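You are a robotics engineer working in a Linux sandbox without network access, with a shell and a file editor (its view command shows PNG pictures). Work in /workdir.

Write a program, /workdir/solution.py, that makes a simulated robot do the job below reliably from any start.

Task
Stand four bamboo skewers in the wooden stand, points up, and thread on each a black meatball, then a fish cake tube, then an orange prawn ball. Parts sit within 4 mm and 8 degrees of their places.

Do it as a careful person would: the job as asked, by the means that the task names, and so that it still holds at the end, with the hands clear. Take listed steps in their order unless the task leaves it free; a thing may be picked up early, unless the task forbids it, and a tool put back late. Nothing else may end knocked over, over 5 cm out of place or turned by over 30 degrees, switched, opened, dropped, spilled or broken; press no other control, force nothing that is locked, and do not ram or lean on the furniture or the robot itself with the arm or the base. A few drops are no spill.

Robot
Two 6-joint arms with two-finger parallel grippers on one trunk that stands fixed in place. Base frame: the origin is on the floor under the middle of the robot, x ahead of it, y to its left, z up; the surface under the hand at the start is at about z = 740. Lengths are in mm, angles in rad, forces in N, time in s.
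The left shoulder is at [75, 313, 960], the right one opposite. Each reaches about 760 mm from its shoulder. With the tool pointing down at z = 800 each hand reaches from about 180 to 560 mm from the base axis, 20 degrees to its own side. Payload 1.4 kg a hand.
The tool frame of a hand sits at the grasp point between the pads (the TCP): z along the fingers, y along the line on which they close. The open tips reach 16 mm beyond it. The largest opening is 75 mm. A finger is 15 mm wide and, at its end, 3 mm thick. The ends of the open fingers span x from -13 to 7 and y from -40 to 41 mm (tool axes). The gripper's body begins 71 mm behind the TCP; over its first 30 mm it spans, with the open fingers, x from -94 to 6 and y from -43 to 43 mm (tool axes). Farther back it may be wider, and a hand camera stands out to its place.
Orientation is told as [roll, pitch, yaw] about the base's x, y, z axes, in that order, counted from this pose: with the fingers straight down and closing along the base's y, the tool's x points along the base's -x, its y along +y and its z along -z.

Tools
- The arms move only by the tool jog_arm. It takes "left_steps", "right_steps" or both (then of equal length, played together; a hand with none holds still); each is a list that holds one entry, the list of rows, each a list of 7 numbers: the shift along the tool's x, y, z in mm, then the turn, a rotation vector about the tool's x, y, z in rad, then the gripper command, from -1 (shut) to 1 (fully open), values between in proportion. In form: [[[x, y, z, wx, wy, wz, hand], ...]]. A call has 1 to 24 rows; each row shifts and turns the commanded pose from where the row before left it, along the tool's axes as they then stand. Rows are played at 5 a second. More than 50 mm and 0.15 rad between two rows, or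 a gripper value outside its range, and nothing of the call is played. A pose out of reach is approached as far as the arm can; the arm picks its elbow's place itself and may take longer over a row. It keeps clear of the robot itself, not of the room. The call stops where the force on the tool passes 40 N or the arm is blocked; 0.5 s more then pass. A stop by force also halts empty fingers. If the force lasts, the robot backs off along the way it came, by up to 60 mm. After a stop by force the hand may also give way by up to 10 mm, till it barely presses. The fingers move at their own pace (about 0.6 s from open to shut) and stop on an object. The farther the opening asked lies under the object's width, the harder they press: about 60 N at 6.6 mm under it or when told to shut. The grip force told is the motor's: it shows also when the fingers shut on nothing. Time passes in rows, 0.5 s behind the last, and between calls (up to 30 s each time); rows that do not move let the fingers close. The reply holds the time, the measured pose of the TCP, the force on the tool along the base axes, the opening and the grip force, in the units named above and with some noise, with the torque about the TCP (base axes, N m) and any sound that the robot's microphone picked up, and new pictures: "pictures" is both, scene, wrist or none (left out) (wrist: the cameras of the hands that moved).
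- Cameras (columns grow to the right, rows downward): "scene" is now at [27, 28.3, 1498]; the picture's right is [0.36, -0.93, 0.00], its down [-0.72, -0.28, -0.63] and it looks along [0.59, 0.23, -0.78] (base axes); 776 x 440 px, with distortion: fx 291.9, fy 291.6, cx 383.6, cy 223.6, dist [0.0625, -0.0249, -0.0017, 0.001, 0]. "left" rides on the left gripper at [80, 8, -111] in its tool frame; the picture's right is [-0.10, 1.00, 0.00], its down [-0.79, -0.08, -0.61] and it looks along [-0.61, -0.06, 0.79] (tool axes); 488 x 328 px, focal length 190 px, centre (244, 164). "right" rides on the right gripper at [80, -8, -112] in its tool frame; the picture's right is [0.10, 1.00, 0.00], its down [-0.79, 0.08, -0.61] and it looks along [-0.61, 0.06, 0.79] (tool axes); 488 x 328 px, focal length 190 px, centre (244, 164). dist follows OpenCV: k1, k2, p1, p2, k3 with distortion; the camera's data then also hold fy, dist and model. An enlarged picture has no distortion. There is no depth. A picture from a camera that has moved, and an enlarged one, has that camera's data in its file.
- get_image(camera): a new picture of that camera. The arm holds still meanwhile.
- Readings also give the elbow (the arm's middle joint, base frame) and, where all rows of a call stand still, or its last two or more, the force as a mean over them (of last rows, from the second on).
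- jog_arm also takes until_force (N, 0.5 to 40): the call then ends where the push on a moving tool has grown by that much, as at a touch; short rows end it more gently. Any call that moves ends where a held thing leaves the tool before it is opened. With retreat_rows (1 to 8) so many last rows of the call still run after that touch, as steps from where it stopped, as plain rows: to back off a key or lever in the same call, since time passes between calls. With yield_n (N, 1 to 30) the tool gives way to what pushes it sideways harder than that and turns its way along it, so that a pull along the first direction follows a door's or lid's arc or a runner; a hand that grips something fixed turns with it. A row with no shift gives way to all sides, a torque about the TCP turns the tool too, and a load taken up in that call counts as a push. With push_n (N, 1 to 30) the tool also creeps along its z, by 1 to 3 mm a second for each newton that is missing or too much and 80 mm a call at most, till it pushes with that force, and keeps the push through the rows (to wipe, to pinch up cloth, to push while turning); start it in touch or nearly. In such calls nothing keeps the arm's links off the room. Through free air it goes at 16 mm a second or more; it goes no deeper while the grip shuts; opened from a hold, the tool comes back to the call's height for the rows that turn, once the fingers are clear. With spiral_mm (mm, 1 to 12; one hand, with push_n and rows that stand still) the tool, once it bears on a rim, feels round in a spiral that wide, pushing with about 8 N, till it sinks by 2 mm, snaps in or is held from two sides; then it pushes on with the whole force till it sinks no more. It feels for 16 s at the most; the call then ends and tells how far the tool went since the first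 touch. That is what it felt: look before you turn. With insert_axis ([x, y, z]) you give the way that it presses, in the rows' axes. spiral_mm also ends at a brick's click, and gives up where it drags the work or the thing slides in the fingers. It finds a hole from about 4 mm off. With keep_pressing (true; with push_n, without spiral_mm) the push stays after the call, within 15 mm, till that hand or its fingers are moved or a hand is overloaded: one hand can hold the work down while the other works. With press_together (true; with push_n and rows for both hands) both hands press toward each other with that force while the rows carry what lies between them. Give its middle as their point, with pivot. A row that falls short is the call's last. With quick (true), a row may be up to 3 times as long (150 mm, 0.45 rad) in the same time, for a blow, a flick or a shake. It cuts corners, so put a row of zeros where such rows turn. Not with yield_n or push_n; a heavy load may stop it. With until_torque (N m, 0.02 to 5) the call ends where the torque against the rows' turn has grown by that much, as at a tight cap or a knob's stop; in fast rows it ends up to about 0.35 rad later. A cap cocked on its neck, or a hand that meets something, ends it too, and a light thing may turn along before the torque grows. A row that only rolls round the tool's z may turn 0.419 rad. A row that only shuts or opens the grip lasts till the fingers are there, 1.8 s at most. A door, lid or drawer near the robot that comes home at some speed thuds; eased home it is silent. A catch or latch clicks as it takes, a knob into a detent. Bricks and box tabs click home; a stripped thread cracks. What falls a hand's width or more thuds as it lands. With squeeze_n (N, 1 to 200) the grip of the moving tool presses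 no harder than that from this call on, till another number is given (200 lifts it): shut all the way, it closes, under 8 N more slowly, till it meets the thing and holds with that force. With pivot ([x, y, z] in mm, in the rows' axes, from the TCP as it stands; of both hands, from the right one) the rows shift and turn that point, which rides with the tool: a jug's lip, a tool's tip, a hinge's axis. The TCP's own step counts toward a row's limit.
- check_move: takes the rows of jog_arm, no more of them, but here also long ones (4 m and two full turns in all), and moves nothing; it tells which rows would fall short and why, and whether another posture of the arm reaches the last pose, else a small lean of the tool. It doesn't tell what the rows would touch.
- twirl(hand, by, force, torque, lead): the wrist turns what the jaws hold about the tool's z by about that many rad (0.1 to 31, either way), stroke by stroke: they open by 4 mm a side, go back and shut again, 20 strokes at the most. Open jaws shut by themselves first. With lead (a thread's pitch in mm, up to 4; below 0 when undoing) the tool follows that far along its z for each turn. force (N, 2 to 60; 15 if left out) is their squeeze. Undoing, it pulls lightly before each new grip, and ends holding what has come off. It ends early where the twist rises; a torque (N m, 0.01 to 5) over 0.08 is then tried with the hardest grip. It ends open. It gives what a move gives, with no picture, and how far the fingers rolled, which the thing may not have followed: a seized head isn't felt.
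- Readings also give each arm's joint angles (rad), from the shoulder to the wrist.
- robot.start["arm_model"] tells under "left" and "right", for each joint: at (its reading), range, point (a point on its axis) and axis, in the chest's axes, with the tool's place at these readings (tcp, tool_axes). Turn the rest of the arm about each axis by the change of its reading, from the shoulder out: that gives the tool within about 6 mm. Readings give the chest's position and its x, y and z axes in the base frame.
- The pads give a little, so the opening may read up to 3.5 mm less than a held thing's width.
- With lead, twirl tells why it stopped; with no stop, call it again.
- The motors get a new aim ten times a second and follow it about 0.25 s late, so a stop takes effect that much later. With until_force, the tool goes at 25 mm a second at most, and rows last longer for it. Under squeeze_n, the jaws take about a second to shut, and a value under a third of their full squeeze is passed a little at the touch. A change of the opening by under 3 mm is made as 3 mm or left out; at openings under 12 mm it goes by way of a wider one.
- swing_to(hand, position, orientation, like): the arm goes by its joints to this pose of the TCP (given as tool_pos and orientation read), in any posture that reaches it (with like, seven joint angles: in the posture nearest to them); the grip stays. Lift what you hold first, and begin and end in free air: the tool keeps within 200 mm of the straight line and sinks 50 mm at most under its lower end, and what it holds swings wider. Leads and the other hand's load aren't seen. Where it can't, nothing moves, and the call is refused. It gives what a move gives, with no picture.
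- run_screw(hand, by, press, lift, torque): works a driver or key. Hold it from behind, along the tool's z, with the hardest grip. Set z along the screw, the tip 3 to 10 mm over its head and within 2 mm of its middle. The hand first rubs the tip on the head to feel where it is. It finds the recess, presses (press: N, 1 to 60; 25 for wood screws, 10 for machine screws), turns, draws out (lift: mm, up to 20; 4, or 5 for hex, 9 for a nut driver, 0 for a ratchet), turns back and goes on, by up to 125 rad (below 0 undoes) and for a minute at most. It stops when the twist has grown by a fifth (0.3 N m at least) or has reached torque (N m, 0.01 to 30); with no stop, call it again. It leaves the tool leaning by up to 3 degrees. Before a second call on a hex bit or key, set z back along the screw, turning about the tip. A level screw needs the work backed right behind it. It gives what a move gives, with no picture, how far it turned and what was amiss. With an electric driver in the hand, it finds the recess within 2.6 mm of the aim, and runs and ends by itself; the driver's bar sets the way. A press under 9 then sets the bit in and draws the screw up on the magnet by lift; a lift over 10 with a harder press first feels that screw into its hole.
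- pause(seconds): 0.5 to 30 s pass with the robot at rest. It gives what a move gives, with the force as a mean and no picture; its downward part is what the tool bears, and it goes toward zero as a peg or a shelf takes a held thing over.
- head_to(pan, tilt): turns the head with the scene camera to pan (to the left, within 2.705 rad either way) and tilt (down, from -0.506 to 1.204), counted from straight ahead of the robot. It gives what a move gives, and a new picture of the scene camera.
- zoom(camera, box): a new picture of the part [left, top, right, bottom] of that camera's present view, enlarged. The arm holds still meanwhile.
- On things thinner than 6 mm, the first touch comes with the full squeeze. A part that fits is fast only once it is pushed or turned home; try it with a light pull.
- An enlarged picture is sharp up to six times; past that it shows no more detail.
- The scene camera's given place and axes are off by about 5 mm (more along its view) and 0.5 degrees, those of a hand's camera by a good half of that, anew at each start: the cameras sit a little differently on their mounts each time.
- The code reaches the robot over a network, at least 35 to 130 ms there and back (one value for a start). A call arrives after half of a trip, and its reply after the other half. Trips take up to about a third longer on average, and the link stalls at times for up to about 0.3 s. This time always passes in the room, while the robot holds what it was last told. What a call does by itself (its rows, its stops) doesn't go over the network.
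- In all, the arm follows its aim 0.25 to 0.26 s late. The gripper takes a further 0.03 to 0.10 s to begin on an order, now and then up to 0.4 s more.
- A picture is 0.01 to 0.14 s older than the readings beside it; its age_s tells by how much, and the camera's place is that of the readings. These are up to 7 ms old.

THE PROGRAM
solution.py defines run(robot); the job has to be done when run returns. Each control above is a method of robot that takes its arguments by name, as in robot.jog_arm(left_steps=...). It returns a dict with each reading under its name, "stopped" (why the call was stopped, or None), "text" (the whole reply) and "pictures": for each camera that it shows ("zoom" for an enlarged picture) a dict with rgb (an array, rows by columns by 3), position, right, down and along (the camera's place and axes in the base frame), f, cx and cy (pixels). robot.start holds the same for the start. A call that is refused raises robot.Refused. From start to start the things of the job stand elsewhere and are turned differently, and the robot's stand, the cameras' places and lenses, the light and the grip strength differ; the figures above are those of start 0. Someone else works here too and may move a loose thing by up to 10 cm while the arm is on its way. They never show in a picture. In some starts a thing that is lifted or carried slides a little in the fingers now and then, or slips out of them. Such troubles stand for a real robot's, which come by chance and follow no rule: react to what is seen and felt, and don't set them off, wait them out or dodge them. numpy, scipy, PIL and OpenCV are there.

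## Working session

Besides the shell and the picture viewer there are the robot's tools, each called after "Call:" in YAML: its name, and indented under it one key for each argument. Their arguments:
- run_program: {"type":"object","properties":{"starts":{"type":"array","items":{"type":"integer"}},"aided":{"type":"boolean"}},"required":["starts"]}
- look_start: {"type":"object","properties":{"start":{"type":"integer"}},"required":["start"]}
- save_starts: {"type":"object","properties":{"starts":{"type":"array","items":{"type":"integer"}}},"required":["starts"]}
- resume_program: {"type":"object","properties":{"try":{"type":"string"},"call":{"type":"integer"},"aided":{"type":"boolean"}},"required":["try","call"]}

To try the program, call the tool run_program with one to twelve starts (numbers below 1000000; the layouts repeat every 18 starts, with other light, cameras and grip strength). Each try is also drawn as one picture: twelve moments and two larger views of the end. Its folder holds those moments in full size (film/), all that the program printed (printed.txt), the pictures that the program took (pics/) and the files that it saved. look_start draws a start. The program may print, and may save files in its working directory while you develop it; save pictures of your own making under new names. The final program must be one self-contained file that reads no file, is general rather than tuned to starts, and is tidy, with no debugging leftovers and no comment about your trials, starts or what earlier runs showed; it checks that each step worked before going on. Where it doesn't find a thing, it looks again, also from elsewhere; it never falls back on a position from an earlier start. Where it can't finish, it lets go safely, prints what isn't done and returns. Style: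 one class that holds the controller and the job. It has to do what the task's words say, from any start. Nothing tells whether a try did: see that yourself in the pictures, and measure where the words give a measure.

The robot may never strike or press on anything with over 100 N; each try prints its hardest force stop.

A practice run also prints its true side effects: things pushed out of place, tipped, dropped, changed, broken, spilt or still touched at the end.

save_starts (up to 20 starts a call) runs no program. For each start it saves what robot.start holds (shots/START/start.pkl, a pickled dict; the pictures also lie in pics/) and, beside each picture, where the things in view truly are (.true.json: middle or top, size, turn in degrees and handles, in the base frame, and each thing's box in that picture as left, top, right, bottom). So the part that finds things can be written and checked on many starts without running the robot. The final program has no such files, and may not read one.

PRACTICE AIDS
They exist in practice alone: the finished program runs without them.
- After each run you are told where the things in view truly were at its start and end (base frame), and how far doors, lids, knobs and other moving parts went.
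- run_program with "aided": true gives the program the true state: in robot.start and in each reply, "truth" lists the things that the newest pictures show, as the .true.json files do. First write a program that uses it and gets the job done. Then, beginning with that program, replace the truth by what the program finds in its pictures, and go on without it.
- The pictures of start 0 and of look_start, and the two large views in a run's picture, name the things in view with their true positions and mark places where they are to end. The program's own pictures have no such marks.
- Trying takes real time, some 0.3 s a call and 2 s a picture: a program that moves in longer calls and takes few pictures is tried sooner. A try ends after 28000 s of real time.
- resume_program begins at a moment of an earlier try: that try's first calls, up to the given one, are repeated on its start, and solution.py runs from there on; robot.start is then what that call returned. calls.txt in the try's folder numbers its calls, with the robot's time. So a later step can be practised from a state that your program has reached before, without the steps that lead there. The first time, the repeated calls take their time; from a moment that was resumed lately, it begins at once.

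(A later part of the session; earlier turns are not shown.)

```bash
cd /workdir && cat src/30_see.py src/40_things.py
```

```text
    # ------------------------------------------------------------------ pictures

    @staticmethod
    def view_of(picture):
        axes = turn(turn_vector(np.transpose([picture["right"], picture["down"], picture["along"]])))
        return Record(rgb=np.asarray(picture["rgb"], np.float32), pose=pose(picture["position"], axes), f=picture["f"],
                      centre=np.array([picture["cx"], picture["cy"]], float), white=np.ones(3))

    def enlarge(self, camera, whole, middle, half_width):
        """An enlarged picture about a pixel of the camera's whole view."""
        size = np.array(whole.rgb.shape[1::-1], float)
        half = size * np.clip(half_width / size[0], 1 / 12, 0.5)
        middle = np.clip(middle, half, size - half)
        box = [int(round(v)) for v in (*(middle - half), *(middle + half))]
        return self.view_of(self.robot.zoom(camera=camera, box=box)["pictures"]["zoom"])

    def scene_view(self, point, half_width):
        """The scene camera's picture of so many mm to each side of a point."""
        whole = with_pose(self.scene, self.scene.pose @ self.scene_fix)
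        distance = np.linalg.norm(point - whole.pose[:3, 3])
        view = self.enlarge("scene", whole, project(whole, point), whole.f * half_width / distance)
        view.pose = view.pose @ self.scene_fix
        view.white, view.arms = self.scene.white, self.arms_in_sight(view)
        return view

    def as_hand_view(self, arm, view):
        view.read = arm.read @ arm.mount
        view.pose = self.bend(arm, arm.q, arm.play, arm.errors) @ view.read
        view.arms = self.arms_in_sight(view)
        return view

    def arms_in_sight(self, view):
        """Spheres for what the arms now cover of a view."""
        found = []
        for arm in self.arms:
            middles, radii = self.arm_spheres(arm, self.tool(arm)[None], arm.q[None], arm.width, loaded=False)
            found.append(spheres(middles[0], radii + (1.0 if arm.calibrated else 5.0)))
        found = np.vstack(found)
        return found[np.linalg.norm(found[:, :3] - view.pose[:3, 3], axis=1) > found[:, 3] + 8]

    def covered(self, view, points, but=None):
        """Which points the arms, the skewers or the food hide in a view."""
        balls = [view.arms] + [self.placed_spheres(thing) for thing in self.skewers + self.parts if thing is not but]
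        return hidden_by_spheres(np.vstack(balls), view.pose[:3, 3], points)

    def look(self, arm):
        """Take the hand camera's whole picture and learn from it where the hand is."""
        self.play_rows(arm, [], 1, pictures="wrist")
        arm.whole = self.as_hand_view(arm, self.view_of(self.reply["pictures"][arm.name]))
        return self.locate_hand(arm, arm.whole)

    def look_closely(self, arm, point, half_width):
        """The hand camera's picture of so many mm to each side of a point."""
        whole = with_pose(arm.whole, self.tool(arm) @ inverse(arm.tool_fix) @ arm.mount)
        depth = (point - whole.pose[:3, 3]) @ whole.pose[:3, 2]
        view = self.enlarge(arm.name, whole, project(whole, point), whole.f * half_width / depth)
        view.white = arm.whole.white
        return self.as_hand_view(arm, view)

    def fixture_edges(self, view, step=4.0):
        """Edge points of stand, holder and board that the view shows, with normals to the brighter side."""
        eye, groups = view.pose[:3, 3], []
        stand = box_outline(STAND, carry(inverse(self.stand), eye), step)
        holder = box_outline(HOLDER, carry(inverse(self.holder), eye), step)
        board_eye = carry(inverse(self.board), eye)
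        sides = [2] + [1] * int(board_eye[1] > BOARD[0, 1] + 40) + [3] * int(board_eye[1] < BOARD[1, 1] - 40)
        for body, place, outline, sign in ((0, self.stand, stand, 1), (0, self.stand, rim_outline(LABEL, range(4), step), -1),
                                           (1, self.holder, holder, 1), (2, self.board, rim_outline(BOARD, sides, 2 * step), -1)):
            points = carry(place, outline[0])
            pixels, normals = picture_normals(view, points, outline[1] @ place[:3, :3].T, outline[2] @ place[:3, :3].T)
            seen = in_picture(view, pixels, 3) & ((points - eye) @ view.pose[:3, 2] > 20)
            grown = np.array([[-3.0], [3.0]])
            if body > 0:
                seen &= ~hidden_by_box(STAND + grown, self.stand, eye, points)
            if body > 1:
                seen &= ~hidden_by_box(HOLDER + grown, self.holder, eye, points)
            seen &= ~self.covered(view, points)
            groups.append((points[seen], pixels[seen], sign * normals[seen], np.full(seen.sum(), body)))
        return [np.concatenate(column) for column in zip(*groups)]

    def match_fixtures(self, view, reach):
        """Fixture edge points, where the picture shows them, normals, bodies, and the share found."""
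        points, pixels, normals, bodies = self.fixture_edges(view)
        light = view.rgb[..., 1:].mean(-1)
        light = blurred((light / max(np.median(light), 1.0)) ** 1.5, 0.7)
        found, height = find_steps(light, pixels, normals, reach)
        good = height > 0.035
        return points[good], found[good], normals[good], bodies[good], len(points)

    def rough_hand_pose(self, view, spread):
        """Search for the camera pose that lays the stand and holder on their colours."""
        red, yellow = hues(blurred(view.rgb, 1.0) / view.white)
        free = blurred(view.rgb[..., 0], 1.0) > 0.3 * np.percentile(view.rgb[..., 0], 80)
        brown = blurred(np.where((red > 0.08) & (yellow > 0.04), 1.0, -1.0 * free), 1.5)
        green = blurred(np.where(red < -0.1, 1.0, -1.0 * free), 1.5)
        top = np.mgrid[-41:42:8, -112:113:8, 788:789].reshape(3, -1).T
        around = box_outline(STAND + [[-4], [4]], carry(inverse(self.stand), view.pose[:3, 3]), 6)[0]
        marks = [(brown, 1.0, carry(self.stand, top[box_distance(LABEL, top) > 3])),
                 (brown, -1.0, carry(self.stand, around)),
                 (brown, -0.3, carry(self.stand, spaced(np.array([-34, -48, 788]), [-34, 48, 788], 6))),
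                 (green, 0.4, carry(self.holder, np.mgrid[-12:13:8, -76:77:8, 780:781].reshape(3, -1).T))]

        def score(step):
            moved = with_pose(view, nudged(view.pose, step))
            return sum(weight * np.mean(sample(image, pixels) * in_picture(view, pixels))
                       for image, weight, pixels in ((i, w, project(moved, p)) for i, w, p in marks))

        mean, covariance = np.zeros(6), spread @ spread.T
        for _ in range(14):
            steps = self.random.multivariate_normal(mean, covariance, 120)
            best = steps[np.argsort([-score(step) for step in steps])[:18]]
            covariance = 0.7 * (best - mean).T @ (best - mean) / len(best) + 0.3 * covariance
            mean = best.mean(0)
        return mean

    def locate_hand(self, arm, view):
        """Match the fixtures in a hand picture and update the arm's errors. Returns whether it matched."""
        prior = view.pose
        slope = np.stack([difference(self.bend(arm, arm.q, arm.play, arm.errors + 0.01 * step) @ view.read, prior)
                          for step in np.diag(ERROR_SPREAD)], 1) / (0.01 * ERROR_SPREAD)
        expected = slope @ arm.covariance @ slope.T + np.diag([0.1, 0.1, 0.1, 0.0004, 0.0004, 0.0004]) ** 2
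        spread = np.linalg.cholesky(expected)
        doubt = view.f * np.sqrt(np.trace(expected[3:, 3:]) + np.trace(expected[:3, :3]) / 250 ** 2)
        view.white = self.white_of(view)
        step = self.rough_hand_pose(view, spread) if doubt > 2.5 else np.zeros(6)
        for reach in (5, 3, 2, 1.5) if doubt > 1.2 else (3, 2, 1.5):
            points, found, normals, _, total = self.match_fixtures(with_pose(view, nudged(prior, step)), reach)
            if len(points) < 30:
                return False
            noise = 0.2 * np.sqrt(max(len(points) / 40, 1))

            def errors(x, start=step):
                return np.sum((project(with_pose(view, nudged(prior, start + x)), points) - found) * normals, -1) / noise

            scale = reach / 5 / noise
            step = step + robust_fit(errors, 3 * spread, scale)[0]
        near = np.abs(errors(0, step)) * noise < 0.6
        points, found, normals = points[near], found[near], normals[near]
        if len(points) < max(30, 0.45 * total):
            return False
        step, left = robust_fit(lambda x: errors(x, 0), spread, 1e3)
        if step @ np.linalg.solve(expected, step) > 60:
            return False
        gain = arm.covariance @ slope.T @ np.linalg.inv(expected)
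        arm.errors = arm.errors + gain @ step
        arm.covariance = arm.covariance - gain @ (expected - left) @ gain.T
        view.pose = self.bend(arm, arm.q, arm.play, arm.errors) @ view.read
        self.carry_load(arm)
        return True

    @staticmethod
    def find_fingertips(arm, views):
        """Where the hand truly sits before its camera, or None. Only the fingers are dark in all the views."""
        own = with_pose(views[0], arm.mount)
        light = blurred(np.max([view.rgb[..., 1] for view in views], 0), 0.7)
        tips = (FINGERTIP + [0, arm.width / 2, 0]) * [[1, -1, 1], [1, 1, 1]]
        ray = rays(own, np.stack(np.indices(light.shape)[::-1], -1) + 0.5)
        on_back = arm.mount[:3, 3] + ray * (FINGERTIP[0] - arm.mount[0, 3]) / ray[..., :1]
        found = []
        for tip in tips:
            near = (np.abs(on_back - tip) < [1, 14, 22]).all(-1)
            dark, bright = np.percentile(light[near], [3, 70])
            labels = cv2.connectedComponents((near & (light < (dark + bright) / 2)).astype(np.uint8))[1]
            counts = np.bincount(labels[near & (on_back[..., 2] < tip[2] - 18)], minlength=2)
            finger = labels == 1 + counts[1:].argmax()
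            end = finger & (on_back[..., 2] > on_back[finger, 2].max(initial=0) - 3)
            if bright < 2 * dark or not end.any() or not 1.5 < np.ptp(on_back[end, 1]) < 5:
                return None
            found.append(np.argwhere(end).mean(0)[::-1] + 0.5)
        base = pose(FINGERTIP * [1, 0, 1])

        def errors(x):
            return (project(own, carry(nudged(base, x) @ inverse(base), tips)) - found).ravel() / 0.3

        step = robust_fit(errors, np.diag(MOUNT_SPREAD), 1e3)[0]
        return nudged(base, step) @ inverse(base) if np.abs(step / MOUNT_SPREAD).max() < 4 else None

    @staticmethod
    def white_of(view):
        """The colour cast of a picture, from its brighter and nearly grey pixels."""
        pixels = blurred(view.rgb, 1.5)[::3, ::3].reshape(-1, 3)
        red, yellow = hues(pixels)
        grey = pixels[(np.abs(red) < 0.09) & (np.abs(yellow) < 0.13) & (pixels[:, 1] > np.percentile(pixels[:, 1], 50))]
        colour = np.median((grey + 1) / (grey[:, 1:2] + 1), 0) if len(grey) else np.ones(3)
        return colour

    # ------------------------------------------------------------------ the fixtures

    def find_block(self, view, mask, box):
        """The flat pose of the patch in the mask that best has this box's size, or None."""
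        mask = cv2.morphologyEx(mask.astype(np.uint8), cv2.MORPH_OPEN, np.ones((3, 3)))
        size, best = box[1] - box[0], None
        for contour in cv2.findContours(mask, cv2.RETR_EXTERNAL, cv2.CHAIN_APPROX_NONE)[0]:
            pixels = contour[:, 0] + 0.5
            if len(pixels) < 30 or rays(view, pixels)[:, 2].max() > -0.3:
                continue
            ground = at_height(view, pixels, box[:, 2].mean())
            middle, sides, angle = cv2.minAreaRect(ground[:, :2].astype(np.float32))
            yaw = angle * DEG + (np.pi / 2 if sides[0] > sides[1] else 0)
            sight = np.r_[middle, box[:, 2].mean()] - view.pose[:3, 3]
            depth = size[0] + size[2] * abs(sight[0] / sight[2])
            misfit = abs(max(sides) / size[1] - 1) + abs(min(sides) / depth - 1)
            if misfit < 0.5 and (best is None or misfit < best[0]):
                best = misfit, flat_pose(*middle, (yaw + np.pi / 2) % np.pi - np.pi / 2)

    def fit_fixtures(self, views, reaches, camera_spread):
        """Fit the scene camera's pose and the places of stand, holder and board; returns the share that matched."""
        spread = np.diag(np.r_[camera_spread, [20, 20, 0.1] * 3])
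        for reach in reaches:
            matches = [self.match_fixtures(view, reach) for view in views]
            places = [self.stand, self.holder, self.board]
            total = difference(self.scene_fix, np.eye(4))

            def moved(x):
                return [nudged(place, np.r_[x[k:k + 2], 0, 0, 0, x[k + 2]]) for place, k in zip(places, (6, 9, 12))]

            def errors(x):
                changes = np.array([new @ inverse(old) for new, old in zip(moved(x), places)])
                rows = []
                for view, (points, found, normals, bodies, _) in zip(views, matches):
                    points = (changes[bodies, :3, :3] @ points[..., None])[..., 0] + changes[bodies, :3, 3]
                    seen = project(with_pose(view, view.pose @ nudged(np.eye(4), x[:6])), points)
                    rows.append(np.sum((seen - found) * normals, -1) / 0.8)
                return np.r_[np.concatenate(rows), np.repeat((total + x[:6]) / SCENE_SPREAD / 5, 25)]

            x = robust_fit(errors, spread, reach / 4)[0]
            self.stand, self.holder, self.board = moved(x)
            self.scene_fix = self.scene_fix @ nudged(np.eye(4), x[:6])
            for view in views:
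                view.pose = view.pose @ nudged(np.eye(4), x[:6])
        bodies = np.concatenate([match[3] for match in matches])
        near = np.abs(errors(x)[:len(bodies)]) < 1
        return near.sum() / sum(match[4] for match in matches) * (near[bodies == 0].sum() > 80)

    def fit_closely(self, wide, camera_spread):
        close = [self.scene_view(carry(place, [0, 0, 790]), 170) for place in (self.stand, self.holder)]
        return self.fit_fixtures([wide, *close], (5, 3, 2, 2), camera_spread) > 0.6

    def find_blocks(self, wide, camera_spread):
        """Find the brown stand and the green holder anew. Returns whether they matched."""
        red, yellow = hues(blurred(wide.rgb, 1.0) / wide.white)
        stand = self.find_block(wide, (red > 0.08) & (yellow > 0.04), STAND)
        holder = self.find_block(wide, red < -0.1, HOLDER)
        if stand is None or holder is None:
            return False
        self.stand, self.holder = stand, holder
        for reaches in ((8, 6, 4, 2), (8, 4, 2)):
            self.board = self.holder @ pose(BOARD_FROM_HOLDER)
            self.fit_fixtures([wide], reaches, camera_spread)
        return self.fit_closely(wide, camera_spread)

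    def find_fixtures(self):
        """Find the stand, the holder and the board; the first time, learn the scene camera's pose from them."""
        if self.stand is not None:
            wide, fixed = self.scene_view(carry(self.board, [-50, 0, BOARD_Z]), 600), np.zeros(6)
            if self.fit_closely(wide, fixed) or self.find_blocks(wide, fixed):
                return
        for pan, tilt in ((0.0, 0.95), (0.3, 0.9), (-0.3, 0.9), (0.0, 0.7)):
            self.scene = self.view_of(self.robot.head_to(pan=pan, tilt=tilt)["pictures"]["scene"])
            self.scene_fix = np.eye(4)
            wide = self.scene_view(at_height(self.scene, self.scene.centre, BOARD_Z), 600)
            wide.white = self.scene.white = self.white_of(wide)
            if self.find_blocks(wide, SCENE_SPREAD):
                return
        raise RuntimeError("the stand and the skewer holder were not found")
    # ------------------------------------------------------------------ skewers and food in pictures

    def outline(self, view, thing, place):
        """The points of a thing's outline that a view shows if it is at that place, and outward vectors."""
        eye = view.pose[:3, 3]
        pieces = [carry(place, revolved(thing.kind.body))]
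        if thing.kind is SKEWER:
            pieces.append(carry(place, corners(PADDLE)))
        for arm in self.arms:
            if arm.load is thing and thing.kind is not SKEWER:
                side = self.tool(arm)[:3, 1]
                squash = np.clip(1 - (arm.width + 0.5) / (2 * thing.kind.radius), 0, 0.3)
                pieces[0] = pieces[0] - squash * np.outer((pieces[0] - place[:3, 3]) @ side, side)
        rims = [silhouette(piece, eye, 1.5) for piece in pieces]
        facing = place[:3, 2] @ unit(eye - place[:3, 3])
        if thing.kind is TUBE and abs(facing) > 0.5:
            points, outward = silhouette(carry(place, revolved([(TUBE_BORE, np.sign(facing) * TUBE.half)])), eye, 1.0)
            rims.append((points, -outward))
        points, outward = (np.vstack(column) for column in zip(*rims))
        seen = in_picture(view, project(view, points), 4) & ~self.covered(view, points + 0.5 * outward, thing)
        for box, where in ((STAND, self.stand), (HOLDER, self.holder)):
            seen &= ~hidden_by_box(box + [[0], [1]], where, eye, points)
        return points[seen], outward[seen]

    @staticmethod
    def edge_profiles(view, kind, points, outward, offsets):
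        """How much it looks like the rim of this kind of thing, at offsets (mm) outward of the points."""
        pixel = np.linalg.norm(points - view.pose[:3, 3], axis=1).mean() / view.f
        image = blurred(view.rgb / view.white, 1.0)
        half = max(0.2, 1.2 * pixel)

        def colours(shift):
            return sample(image, project(view, points[:, None] + outward[:, None] * (offsets + shift)[:, None]))

        inner, outer = colours(-half), colours(half)
        change = (outer - inner) / ((outer + inner).mean(-1, keepdims=True) + 40)
        grey = change.mean(-1, keepdims=True)
        strength = np.linalg.norm(np.concatenate([grey, 2 * (change - grey)], -1), axis=-1)
        if kind is MEATBALL:
            strength = strength * np.where(grey[..., 0] > 0, 1, 0.3)
        elif kind is TUBE:
            strength = strength + 4 * np.clip(change[..., 2] - change[..., 0], 0, 0.02)
        return strength * likeness(colours(-half - 0.5), kind)

    def search_outline(self, profiles, slope, reach):
        """The parameters (in standard deviations) that lay most outline points on a rim."""
        best, radius = np.zeros(slope.shape[1]), 1.3
        while True:
            width = max(radius * np.linalg.norm(slope, axis=1).mean() / 5, 0.15)
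            wide = maximum_filter1d(profiles / (profiles + 0.06), 2 * int(width / PROFILE_STEP) + 1, axis=1)
            tries = best + radius * self.random.normal(size=(2000, len(best))) * self.random.uniform(0.3, 1, (2000, 1))
            index = np.clip((tries @ slope.T + reach) / PROFILE_STEP + 0.5, 0, wide.shape[1] - 1).astype(int)
            score = wide[np.arange(len(slope)), index].mean(1) - 0.006 * np.sum(tries ** 2, 1)
            best, radius = tries[np.argsort(-score)[:5]].mean(0), 0.45 * radius
            if width <= 0.15:
                return best

    def fit_thing(self, thing, views, spread, pivot=(0, 0, 0)):
        """Fit a thing's outline in the views; returns its pose and the share of the outline that matched.

        The columns of spread are the likely shifts and turns about the pivot, a point of the thing.
        """
        about = thing.pose @ pose(pivot)
        z = np.zeros(spread.shape[1])
        for stage in range(3):
            place = nudged(about, spread @ z) @ pose(np.negative(pivot))
            outlines = [(view, *self.outline(view, thing, place)) for view in views]
            outlines = [outline for outline in outlines if len(outline[1]) >= 6]
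            if not outlines:
                return thing.pose, 0.0
            points, outward = (np.vstack([outline[k] for outline in outlines]) for k in (1, 2))
            slope = np.c_[outward, np.cross(points - carry(place, pivot), outward)] @ spread
            reach = 1.0 + (3 * np.linalg.norm(slope, axis=1).max() if stage == 0 else 0)
            offsets = np.arange(-reach, reach, PROFILE_STEP)
            profiles = np.vstack([self.edge_profiles(outline[0], thing.kind, *outline[1:], offsets) for outline in outlines])
            if stage == 0:
                z = self.search_outline(profiles, slope, reach)
                continue
            found, height = peak(profiles, offsets, 0.4)
            good = height > 0.02
            owner = np.concatenate([np.full(len(outline[1]), k) for k, outline in enumerate(outlines)])
            growth = np.eye(len(outlines))[owner] * (0.1 if thing.kind is SKEWER else 0.4)
            rows, aim = np.c_[slope, growth][good], (found + slope @ z)[good]
            x = np.r_[z, np.zeros(len(outlines))]
            for _ in range(5):
                weight = 1 / (1 + ((rows @ x - aim) / 0.3) ** 2) / 0.7 ** 2
                x = np.linalg.solve(rows.T @ (rows * weight[:, None]) + np.eye(len(x)), rows.T @ (weight * aim))
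            z = x[:len(z)]
        pixel = np.array([np.linalg.norm(view.pose[:3, 3] - place[:3, 3]) / view.f for view, _, _ in outlines])
        share = np.sum(np.abs(rows @ x - aim) < 0.3 + 0.8 * pixel[owner[good]]) / len(points)
        return nudged(about, spread @ z) @ pose(np.negative(pivot)), share
```

```bash
cd /workdir && cat src/45_survey.py dev/kinsim.py dev/kp.py; sed -n 1,60p dev/p2.py; ls runs runs/008 runs/008/* | head -60
```

```text
    def hole_axis(self, part):
        """The axis of a ball's hole that best suits the pictures of it, and how plainly the hole shows."""
        score = np.zeros(len(DIRECTIONS))
        for view in part.views:
            facing = DIRECTIONS @ unit(view.pose[:3, 3] - view.middle)
            darkness = self.hole_darkness(view, view.middle, DIRECTIONS * np.sign(facing)[:, None])
            score += np.clip((np.abs(facing) - 0.35) / 0.2, 0, 1) * (darkness - 0.2) - 0.02 * facing ** 2
        best = np.argmax(score - 0.005 * DIRECTIONS[:, 2])
        return DIRECTIONS[best], score[best]

    @staticmethod
    def hole_darkness(view, centre, axes):
        """How much darker it is in the mouth of a hole with each of these axes than to both sides of it."""
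        sight = unit(view.pose[:3, 3] - centre)
        light = blurred(view.rgb[..., :2].mean(-1), 0.9 * view.f / np.linalg.norm(view.pose[:3, 3] - centre)) + 8
        across = unit(np.cross(axes, sight))
        inward = np.cross(across, axes)
        around = [sample(light, project(view, centre + 10.5 * axes + 7.5 * side)) for side in (across, inward, -across)]
        return 1 - sample(light, project(view, centre + 9.5 * axes)) / np.min(around, 0)

    # ------------------------------------------------------------------ what is on the table

    def floor_under(self, points):
        """The height of the table, the board, the holder or the stand under points."""
        height = np.full(np.shape(points)[:-1], TABLE_Z)
        for box, place in ((BOARD, self.board), (HOLDER, self.holder), (STAND, self.stand)):
            over = np.all(np.abs(carry(inverse(place), points)[..., :2]) < box[1, :2], -1)
            height = np.where(over, box[1, 2], height)
        return height

    def from_above(self, view, z):
        """A grid of points over the table at a height, their colours in a view, and which of them it shows."""
        grid = np.stack(np.meshgrid(*(np.arange(*span, MAP_STEP) for span in TABLE_MAP), z, indexing="ij"), -1)[:, :, 0]
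        points = carry(self.board, grid.reshape(-1, 3)).reshape(grid.shape)
        pixels = project(view, points)
        return points, sample(blurred(view.rgb / view.white, 0.7), pixels), in_picture(view, pixels, 6)

    def behind_fixtures(self, view, points, margin=0.0):
        grown = np.array([[-margin], [margin]])
        return np.any([hidden_by_box(box + grown, place, view.pose[:3, 3], points)
                       for box, place in ((STAND, self.stand), (HOLDER, self.holder), (CARD, self.board))], 0)

    def find_clutter(self, view):
        """Take each large coloured patch that is not part of the kit for a heap to keep clear of."""
        points, colours, _ = self.from_above(view, TABLE_Z)
        coloured = (np.abs(hues(colours)).max(0) > 0.2) & ~self.behind_fixtures(view, points, 8)
        patches = cv2.morphologyEx(coloured.astype(np.uint8), cv2.MORPH_CLOSE, np.ones((5, 5)))
        depth = cv2.distanceTransform(patches, cv2.DIST_L2, 5) * MAP_STEP
        labels = cv2.connectedComponents(patches)[1]
        heap = np.isin(labels, labels[depth > 30]) & (depth > 4)
        heap[np.any(np.indices(heap.shape) % 8, 0)] = False
        radius = np.minimum(depth[heap], 100)
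        self.clutter = spheres(points[heap] + np.outer(0.5 * radius + 5, UP), radius + 10)

    def blobs(self, view):
        """Places, the likeliest first, where a view shows an unknown patch of a part's size that stands out."""
        found = []
        for floor in (BOARD_Z, STAND[1, 2]):
            points, colours, shown = self.from_above(view, floor + 3)
            change = np.log(colours + 10) - np.log(cv2.medianBlur(np.clip(colours, 0, 255).astype(np.uint8), 35) + 10.0)
            grey = change.mean(-1, keepdims=True)
            unlike = np.minimum(np.abs(grey[..., 0]) + 4 * np.linalg.norm(change - grey, axis=-1), 0.7)
            for part in self.parts:
                known = spheres(part.pose[:3, 3], 16)
                unlike[hidden_by_spheres(known, view.pose[:3, 3], points.reshape(-1, 3)).reshape(unlike.shape)] = 0
            score = blurred(unlike, 6 / MAP_STEP) - blurred(unlike, 16 / MAP_STEP)
            peaks = shown & (score > 0.08) & (score == cv2.dilate(score, np.ones((9, 9))))
            under = self.floor_under(points[peaks])
            middles = at_height(view, project(view, points[peaks]), under[:, None] + 3) + 9.5 * UP
            fits = (np.abs(under - floor) < 12) & ~self.behind_fixtures(view, middles + 6 * UP)
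            fits &= ~hidden_by_spheres(self.clutter - [0, 0, 0, 10], view.pose[:3, 3], middles)
            found += zip(score[peaks][fits], middles[fits])
        return [middle for _, middle in sorted(found, key=lambda blob: -blob[0])]

    def examine(self, view, middle, kinds):
        """The piece of food of one of these kinds that a close view shows near a point, or None."""
        level = [turn(UP * yaw)[:, 0] for yaw in np.arange(6) * np.pi / 6]
        best, most = None, 0.0
        for kind, axis in [(kind, axis) for kind in kinds for axis in [UP] + level * (kind is TUBE)]:
            part = Record(kind=kind, skewer=None, views=[], pose=pose(middle, turn_onto(UP, axis)))
            for doubt in (5, 1):
                pixel, height = project(view, part.pose[:3, 3]), kind.half if axis is UP else kind.radius
                floor = self.floor_under(at_height(view, pixel, max(middle[2], BOARD_Z + height)))
                part.pose[:3, 3] = at_height(view, pixel, floor + height)
                part.pose, share = self.fit_thing(part, [view], np.diag([doubt, doubt, 0.3, 0, 0, 0.2 * (axis is not UP)]))
            centre = part.pose[:3, 3]
            if share < (0.55 if kind is TUBE and axis is UP else 0.72) or self.covered(view, centre[None])[0] or not self.has_tint(view, part):
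                continue
            facing = part.pose[:3, 2] @ unit(view.pose[:3, 3] - centre)
            if kind is TUBE and abs(facing) > 0.6:
                end = part.pose[:3, 2] * np.sign(facing)
                share += 0.2 if self.hole_darkness(view, centre + end, end[None])[0] > 0.35 else -1
            if share > most:
                best, most = part, share
        if best is not None:
            self.orient(best, view)
        return best

    def has_tint(self, view, part):
        """Whether what shows inside a part's outline has the part's colour."""
        centre = part.pose[:3, 3]
        inside = centre + 8 * (DIRECTIONS[::20] * [1, 1, 0]) @ turn_onto(UP, unit(view.pose[:3, 3] - centre)).T
        inside = inside[~self.covered(view, inside, part) & in_picture(view, project(view, inside))]
        if len(inside) < 15:
            return False
        colours = sample(blurred(view.rgb / view.white, 1.5), project(view, inside))
        tint = *np.median(hues(colours), 1), np.median(colours) / np.percentile(view.rgb, 80)
        return all(low < value < high for value, (low, high) in zip(tint, part.kind.tint))

    def orient(self, part, view):
        """Set a ball's axis by its hole, with one more view. One that leans only a little stands on its flat end."""
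        if part.kind is not TUBE:
            part.views.append(Record(**vars(view), middle=part.pose[:3, 3]))
            axis = self.hole_axis(part)[0]
            part.pose = pose(part.pose[:3, 3], turn_onto(UP, UP if angle_between(axis, UP) < 18 * DEG else axis))

    def missing_food(self):
        return [kind for kind in FOOD if sum(part.kind is kind for part in self.parts) < len(STAND_SLOTS)]

    def find_food(self, wide, close_view):
        """Add the loose food that a wide view shows, until every piece is known."""
        views = []
        for shift in (0, 8, -8):
            for middle in self.blobs(wide)[:20] if self.missing_food() else []:
                middle = middle + shift * unit((middle - wide.pose[:3, 3]) * [1, 1, 0])
                if not self.missing_food() or self.covered(wide, middle[None])[0]:
                    continue
                view = next((view for view in views if in_picture(view, project(view, middle), 55)), None)
                if view is None:
                    view = close_view(middle, 160)
                    views.append(view)
                part = self.examine(view, middle, self.missing_food())
                self.parts += [part] * (part is not None)
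"""planning-only simulation on the true layouts"""
exec(open('/workdir/dev/kp.py').read())
import json,glob,traceback
def truth_of(s):
    T={}
    for f in glob.glob(f'/workdir/shots/{s}/pics/*.true.json'):
        d=json.load(open(f)); d=d if isinstance(d,list) else d.get('things',d)
        for t in d: T[(t['name'],tuple(t.get('centre',t.get('middle'))))]=t
    return list(T.values())
class Sim(SkewerJob):
    def __init__(s,start):
        class R: Refused=KeyError
        R.start=pickle.load(open(f'/workdir/shots/{start}/start.pkl','rb'));super().__init__(R());s.T=truth_of(start);s.log=[];s.first=True
        s.scene=s.view_of(R.start['pictures']['scene'])
    def move(s,arm,q,**k):
        arm.q=np.array(q[-1]);arm.read=arm.command=s.chain(arm,arm.q)[0];s.carry_load(arm)
    def set_opening(s,arm,o,**k): arm.width=o
    def look(s,arm): return True
    def look_closely(s,*a): return None
    def sight(s,*a): return None
    def orient(s,*a): pass
    def measure_load(s,*a): return 0
    def measure_skewer(s,*a): return True
    def find_threaded(s,sk,kind,v): return Record(kind=kind,skewer=sk,views=[],pose=sk.pose@pose(kind.seat*UP))
    def calibrate(s,arm): arm.calibrated=True
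    def fetch_food(s,plan,sk):
        arm,part,axes=plan.arm,plan.part,plan.axes
        s.log.append('%s%s%s(%d,%d)'%('' if sk else 'MOVE ',arm.name[0].upper(),part.kind.name[0],bearing(-np.cross(UP,axes[:,1]))/DEG,s.upright_tilt(UP@axes)/DEG+.5));super().fetch_food(plan,sk)
    def set_down(s,arm):
        p=arm.load;super().set_down(arm);l=np.arccos(abs(p.pose[2,2]))/DEG;s.log.append('down(%d,%d,lean %d)'%(*p.pose[:2,3],l))
        if l<18: p.pose[:3,:3]=np.eye(3)
    def survey(s):
        s.park()
        if not s.first: return
        s.first=False
        ys=[t['centre'][1] for t in s.T if 'bamboo' in t['name']]
        y0=min((-40,60,110),key=lambda y:sum(min(abs(v-y+d) for d in (180,220,260,300)) for v in ys)) if ys else s.y0
        s.stand=flat_pose(477,y0,0);s.board=flat_pose(552,y0,0);s.holder=s.board@pose(-BOARD_FROM_HOLDER)
        for a in s.arms: a.watch=s.facing_stand(-55*DEG*a.side,45*DEG,265,985)
        s.skewers=[Record(kind=SKEWER,pose=p,slot=None) for p in s.holder_slots()]
        s.clutter=spheres([[x,y0+y,780] for x in (330,380,430) for y in (490,560)],85)
        for t in s.T:
            for k in FOOD:
                if k.name in t['name']:
                    ax=turn(UP*s.random.uniform(0,6.3))@turn([0,t['tilt']*DEG*(18<t['tilt']<170),0])
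                    s.parts.append(Record(kind=k,pose=pose(t['centre'],ax),skewer=None,views=[]))
        s.log.append('y0 %d n %d'%(y0,len(s.parts)))
if __name__=='__main__':
  for st in map(int,sys.argv[1:]):
    j=Sim(st);t0=time.time();j.survey()
    try:
        n=0
        while j.do_next_step() and n<60: n+=1
    except RuntimeError as e: j.log.append('ERR '+str(e))
    print(st,'%.0fs'%(time.time()-t0),' '.join(j.log),flush=True)
import sys; sys.path.insert(0,'/workdir'); sys.path.insert(0,'/workdir/dev')
from main import *
import pickle,time
from vis import tile
np.set_printoptions(precision=2,suppress=True,linewidth=220)
def load(run): return pickle.load(open(f'/workdir/runs/{run}/keep.pkl','rb'))
def V(k):
    v=Record(**k['view']);v.rgb=v.rgb.astype(np.float32);return v
def up(im,g=0.75): return np.ascontiguousarray(np.clip((im[::-1,::-1]/255.)**g*255,0,255).astype(np.uint8))
def job_at(k,start=16):
    class R: pass
    R.start=pickle.load(open(f'/workdir/shots/{start}/start.pkl','rb'))
    j=SkewerJob(R());set_state(j,k);return j
def set_state(j,k):
    for a in j.arms:
        s=k['arms'][a.name];a.q=s['q'];a.read=s['read'];a.errors=s['errors'];a.play=s['play'];a.mount=s['mount'];a.tool_fix=s['fix'];a.width=s['width'];a.calibrated=True
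    j.stand,j.holder,j.board=k['stand'],k['holder'],k['board']
def VV(j,k):
    set_state(j,k);v=V(k);v.arms=j.arms_in_sight(v);return v
def overlay(j,v,thing,place,im=None,col=(255,0,255)):
    im=np.clip((v.rgb/255.)**0.75*255,0,255).astype(np.uint8) if im is None else im
    for p in project(v,j.outline(v,thing,place)[0]): cv2.circle(im,tuple(np.int32((p-.5)*16)),14,col,-1,cv2.LINE_AA,4)
    return im
KIND={k.name:k for k in FOOD}
def near_truth(k,name,p):
    c=[(carry(k['W'],t['centre']),t) for t in k['truth'] if name in t['name']]
    return min(c,key=lambda c:np.linalg.norm(c[0]-p))

import pickle, copy, traceback
np.set_printoptions(precision=2, suppress=True, linewidth=200)
KEEP = []
def keep(j, tag, view=None, **extra):
    st = {a.name: dict(q=a.q.copy(), read=a.read.copy(), tool=j.tool(a), width=a.width, mount=a.mount, errors=a.errors.copy(), play=a.play.copy(), fix=a.tool_fix) for a in j.arms}
    v = None if view is None else {k: (x.astype(np.uint8) if k == 'rgb' else x) for k, x in vars(view).items()}
    KEEP.append(dict(tag=tag, view=v, arms=st, stand=j.stand, holder=j.holder, board=j.board, truth=j.robot.truth, W=getattr(j, 'W', None), **extra))
class Spy:
    def __init__(s, r): s.r = r; s.start = r.start; s.truth = []
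    def __getattr__(s, n):
        def f(**k):
            out = getattr(s.r, n)(**k)
            if out.get('truth') and out.get('pictures'): s.truth = out['truth']
            return out
        return f
def aim(p, h, t): return pose(p, tool_axes(h * DEG, t * DEG))
def show(j, arm, T, tag):
    e = difference(j.tool(arm), T)
    print(tag, arm.name, 'err', e[:3], e[3:] / DEG, 'F', j.reply[arm.name + '_wrist_force'], 't', j.reply['clock'], j.reply['stopped'], 'w', arm.width, j.reply[arm.name + '_finger_force'])
def look(j, arm, tag):
    a = j.tool(arm); ok = j.look(arm); e = difference(j.tool(arm), a)
    print('   look', tag, ok, e[:3], e[3:] / DEG); keep(j, tag, arm.whole); return ok
def close(j, arm, p, w, tag, **k):
    v = j.look_closely(arm, np.array(p, float), w); keep(j, tag, v, hand=arm.name, point=np.array(p), **k); return v
def true(j, name, near):
    c = [t for t in j.robot.truth if name in t['name']]
    t = min(c, key=lambda t: np.linalg.norm(carry(j.W, t['centre']) - near))
    p = carry(j.W, t['centre']); print('      truth', name, p - near, t['tilt'], t['yaw'], t['centre'])
    return p
def settle(j, arm, point, goal, allowed):
    c = j.reply['clock']; r = j.settle(arm, point, goal, allowed); print('   settle %.2f in %.1fs' % (r, j.reply['clock'] - c), carry(j.tool(arm), point) - goal)
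def run(robot):
    j = SkewerJob(Spy(robot))
    try: probe(j)
    except Exception: traceback.print_exc()
    finally: pickle.dump(KEEP, open('keep.pkl', 'wb'))
def probe(j):
    L, R = j.left, j.right
    for a in j.arms: j.travel(a, aim([250, 470 * a.side, 1000], 28 * a.side, 0))
    j.find_fixtures()
    S = j.stand[:3, 3]
    v = j.scene_view(S + [50, 0, 750], 480); keep(j, 'wide', v)
    T = j.robot.truth
    y0 = max(t['centre'][1] for t in T if 'skewer' in t['name'] and 'bamboo' in t['name']) + 180
    j.W = j.stand @ inverse(flat_pose(477, y0, 0))
    for t in T:
        for k in KINDS:
            if k.name in t['name']:
                j.parts.append(Record(kind=k, pose=pose(carry(j.W, t['centre'])), tilt=t['tilt']))
                keep(j, 'scenepart', j.scene_view(j.parts[-1].pose[:3, 3], 100), point=j.parts[-1].pose[:3, 3])
    j.skewers = [Record(kind=None, pose=j.holder @ pose([0, y, FOOT_Z])) for y in HOLDER_SLOTS]
    watch = {}
    for a in j.arms:
        h0 = bearing(S - a.points[0]) / DEG
        for dh, t, back, z in ((0, 15, 110, 960), (0, 40, 130, 900), (-20 * a.side, 25, 90, 900), (25 * a.side, 30, 90, 890), (0, 48, 70, 880), (0, 10, 100, 870)):
            h = h0 + dh
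            j.travel(a, aim([S[0] - back * np.cos(h * DEG), S[1] - back * np.sin(h * DEG), z], h, t))
            look(j, a, 'cal')
            f = j.find_fingertips(a); print('   tips', None if f is None else difference(f, np.eye(4))[:3])
runs:
002_start1
003_start1
004_start1
005_start1
005_start2
006_start0
006_start13
006_start16
006_start17
006_start3
006_start4
006_start6
006_start9
007_start16
008_start16ls: cannot access 'runs/008': No such file or directory
ls: cannot access 'runs/008/*': No such file or directory
```

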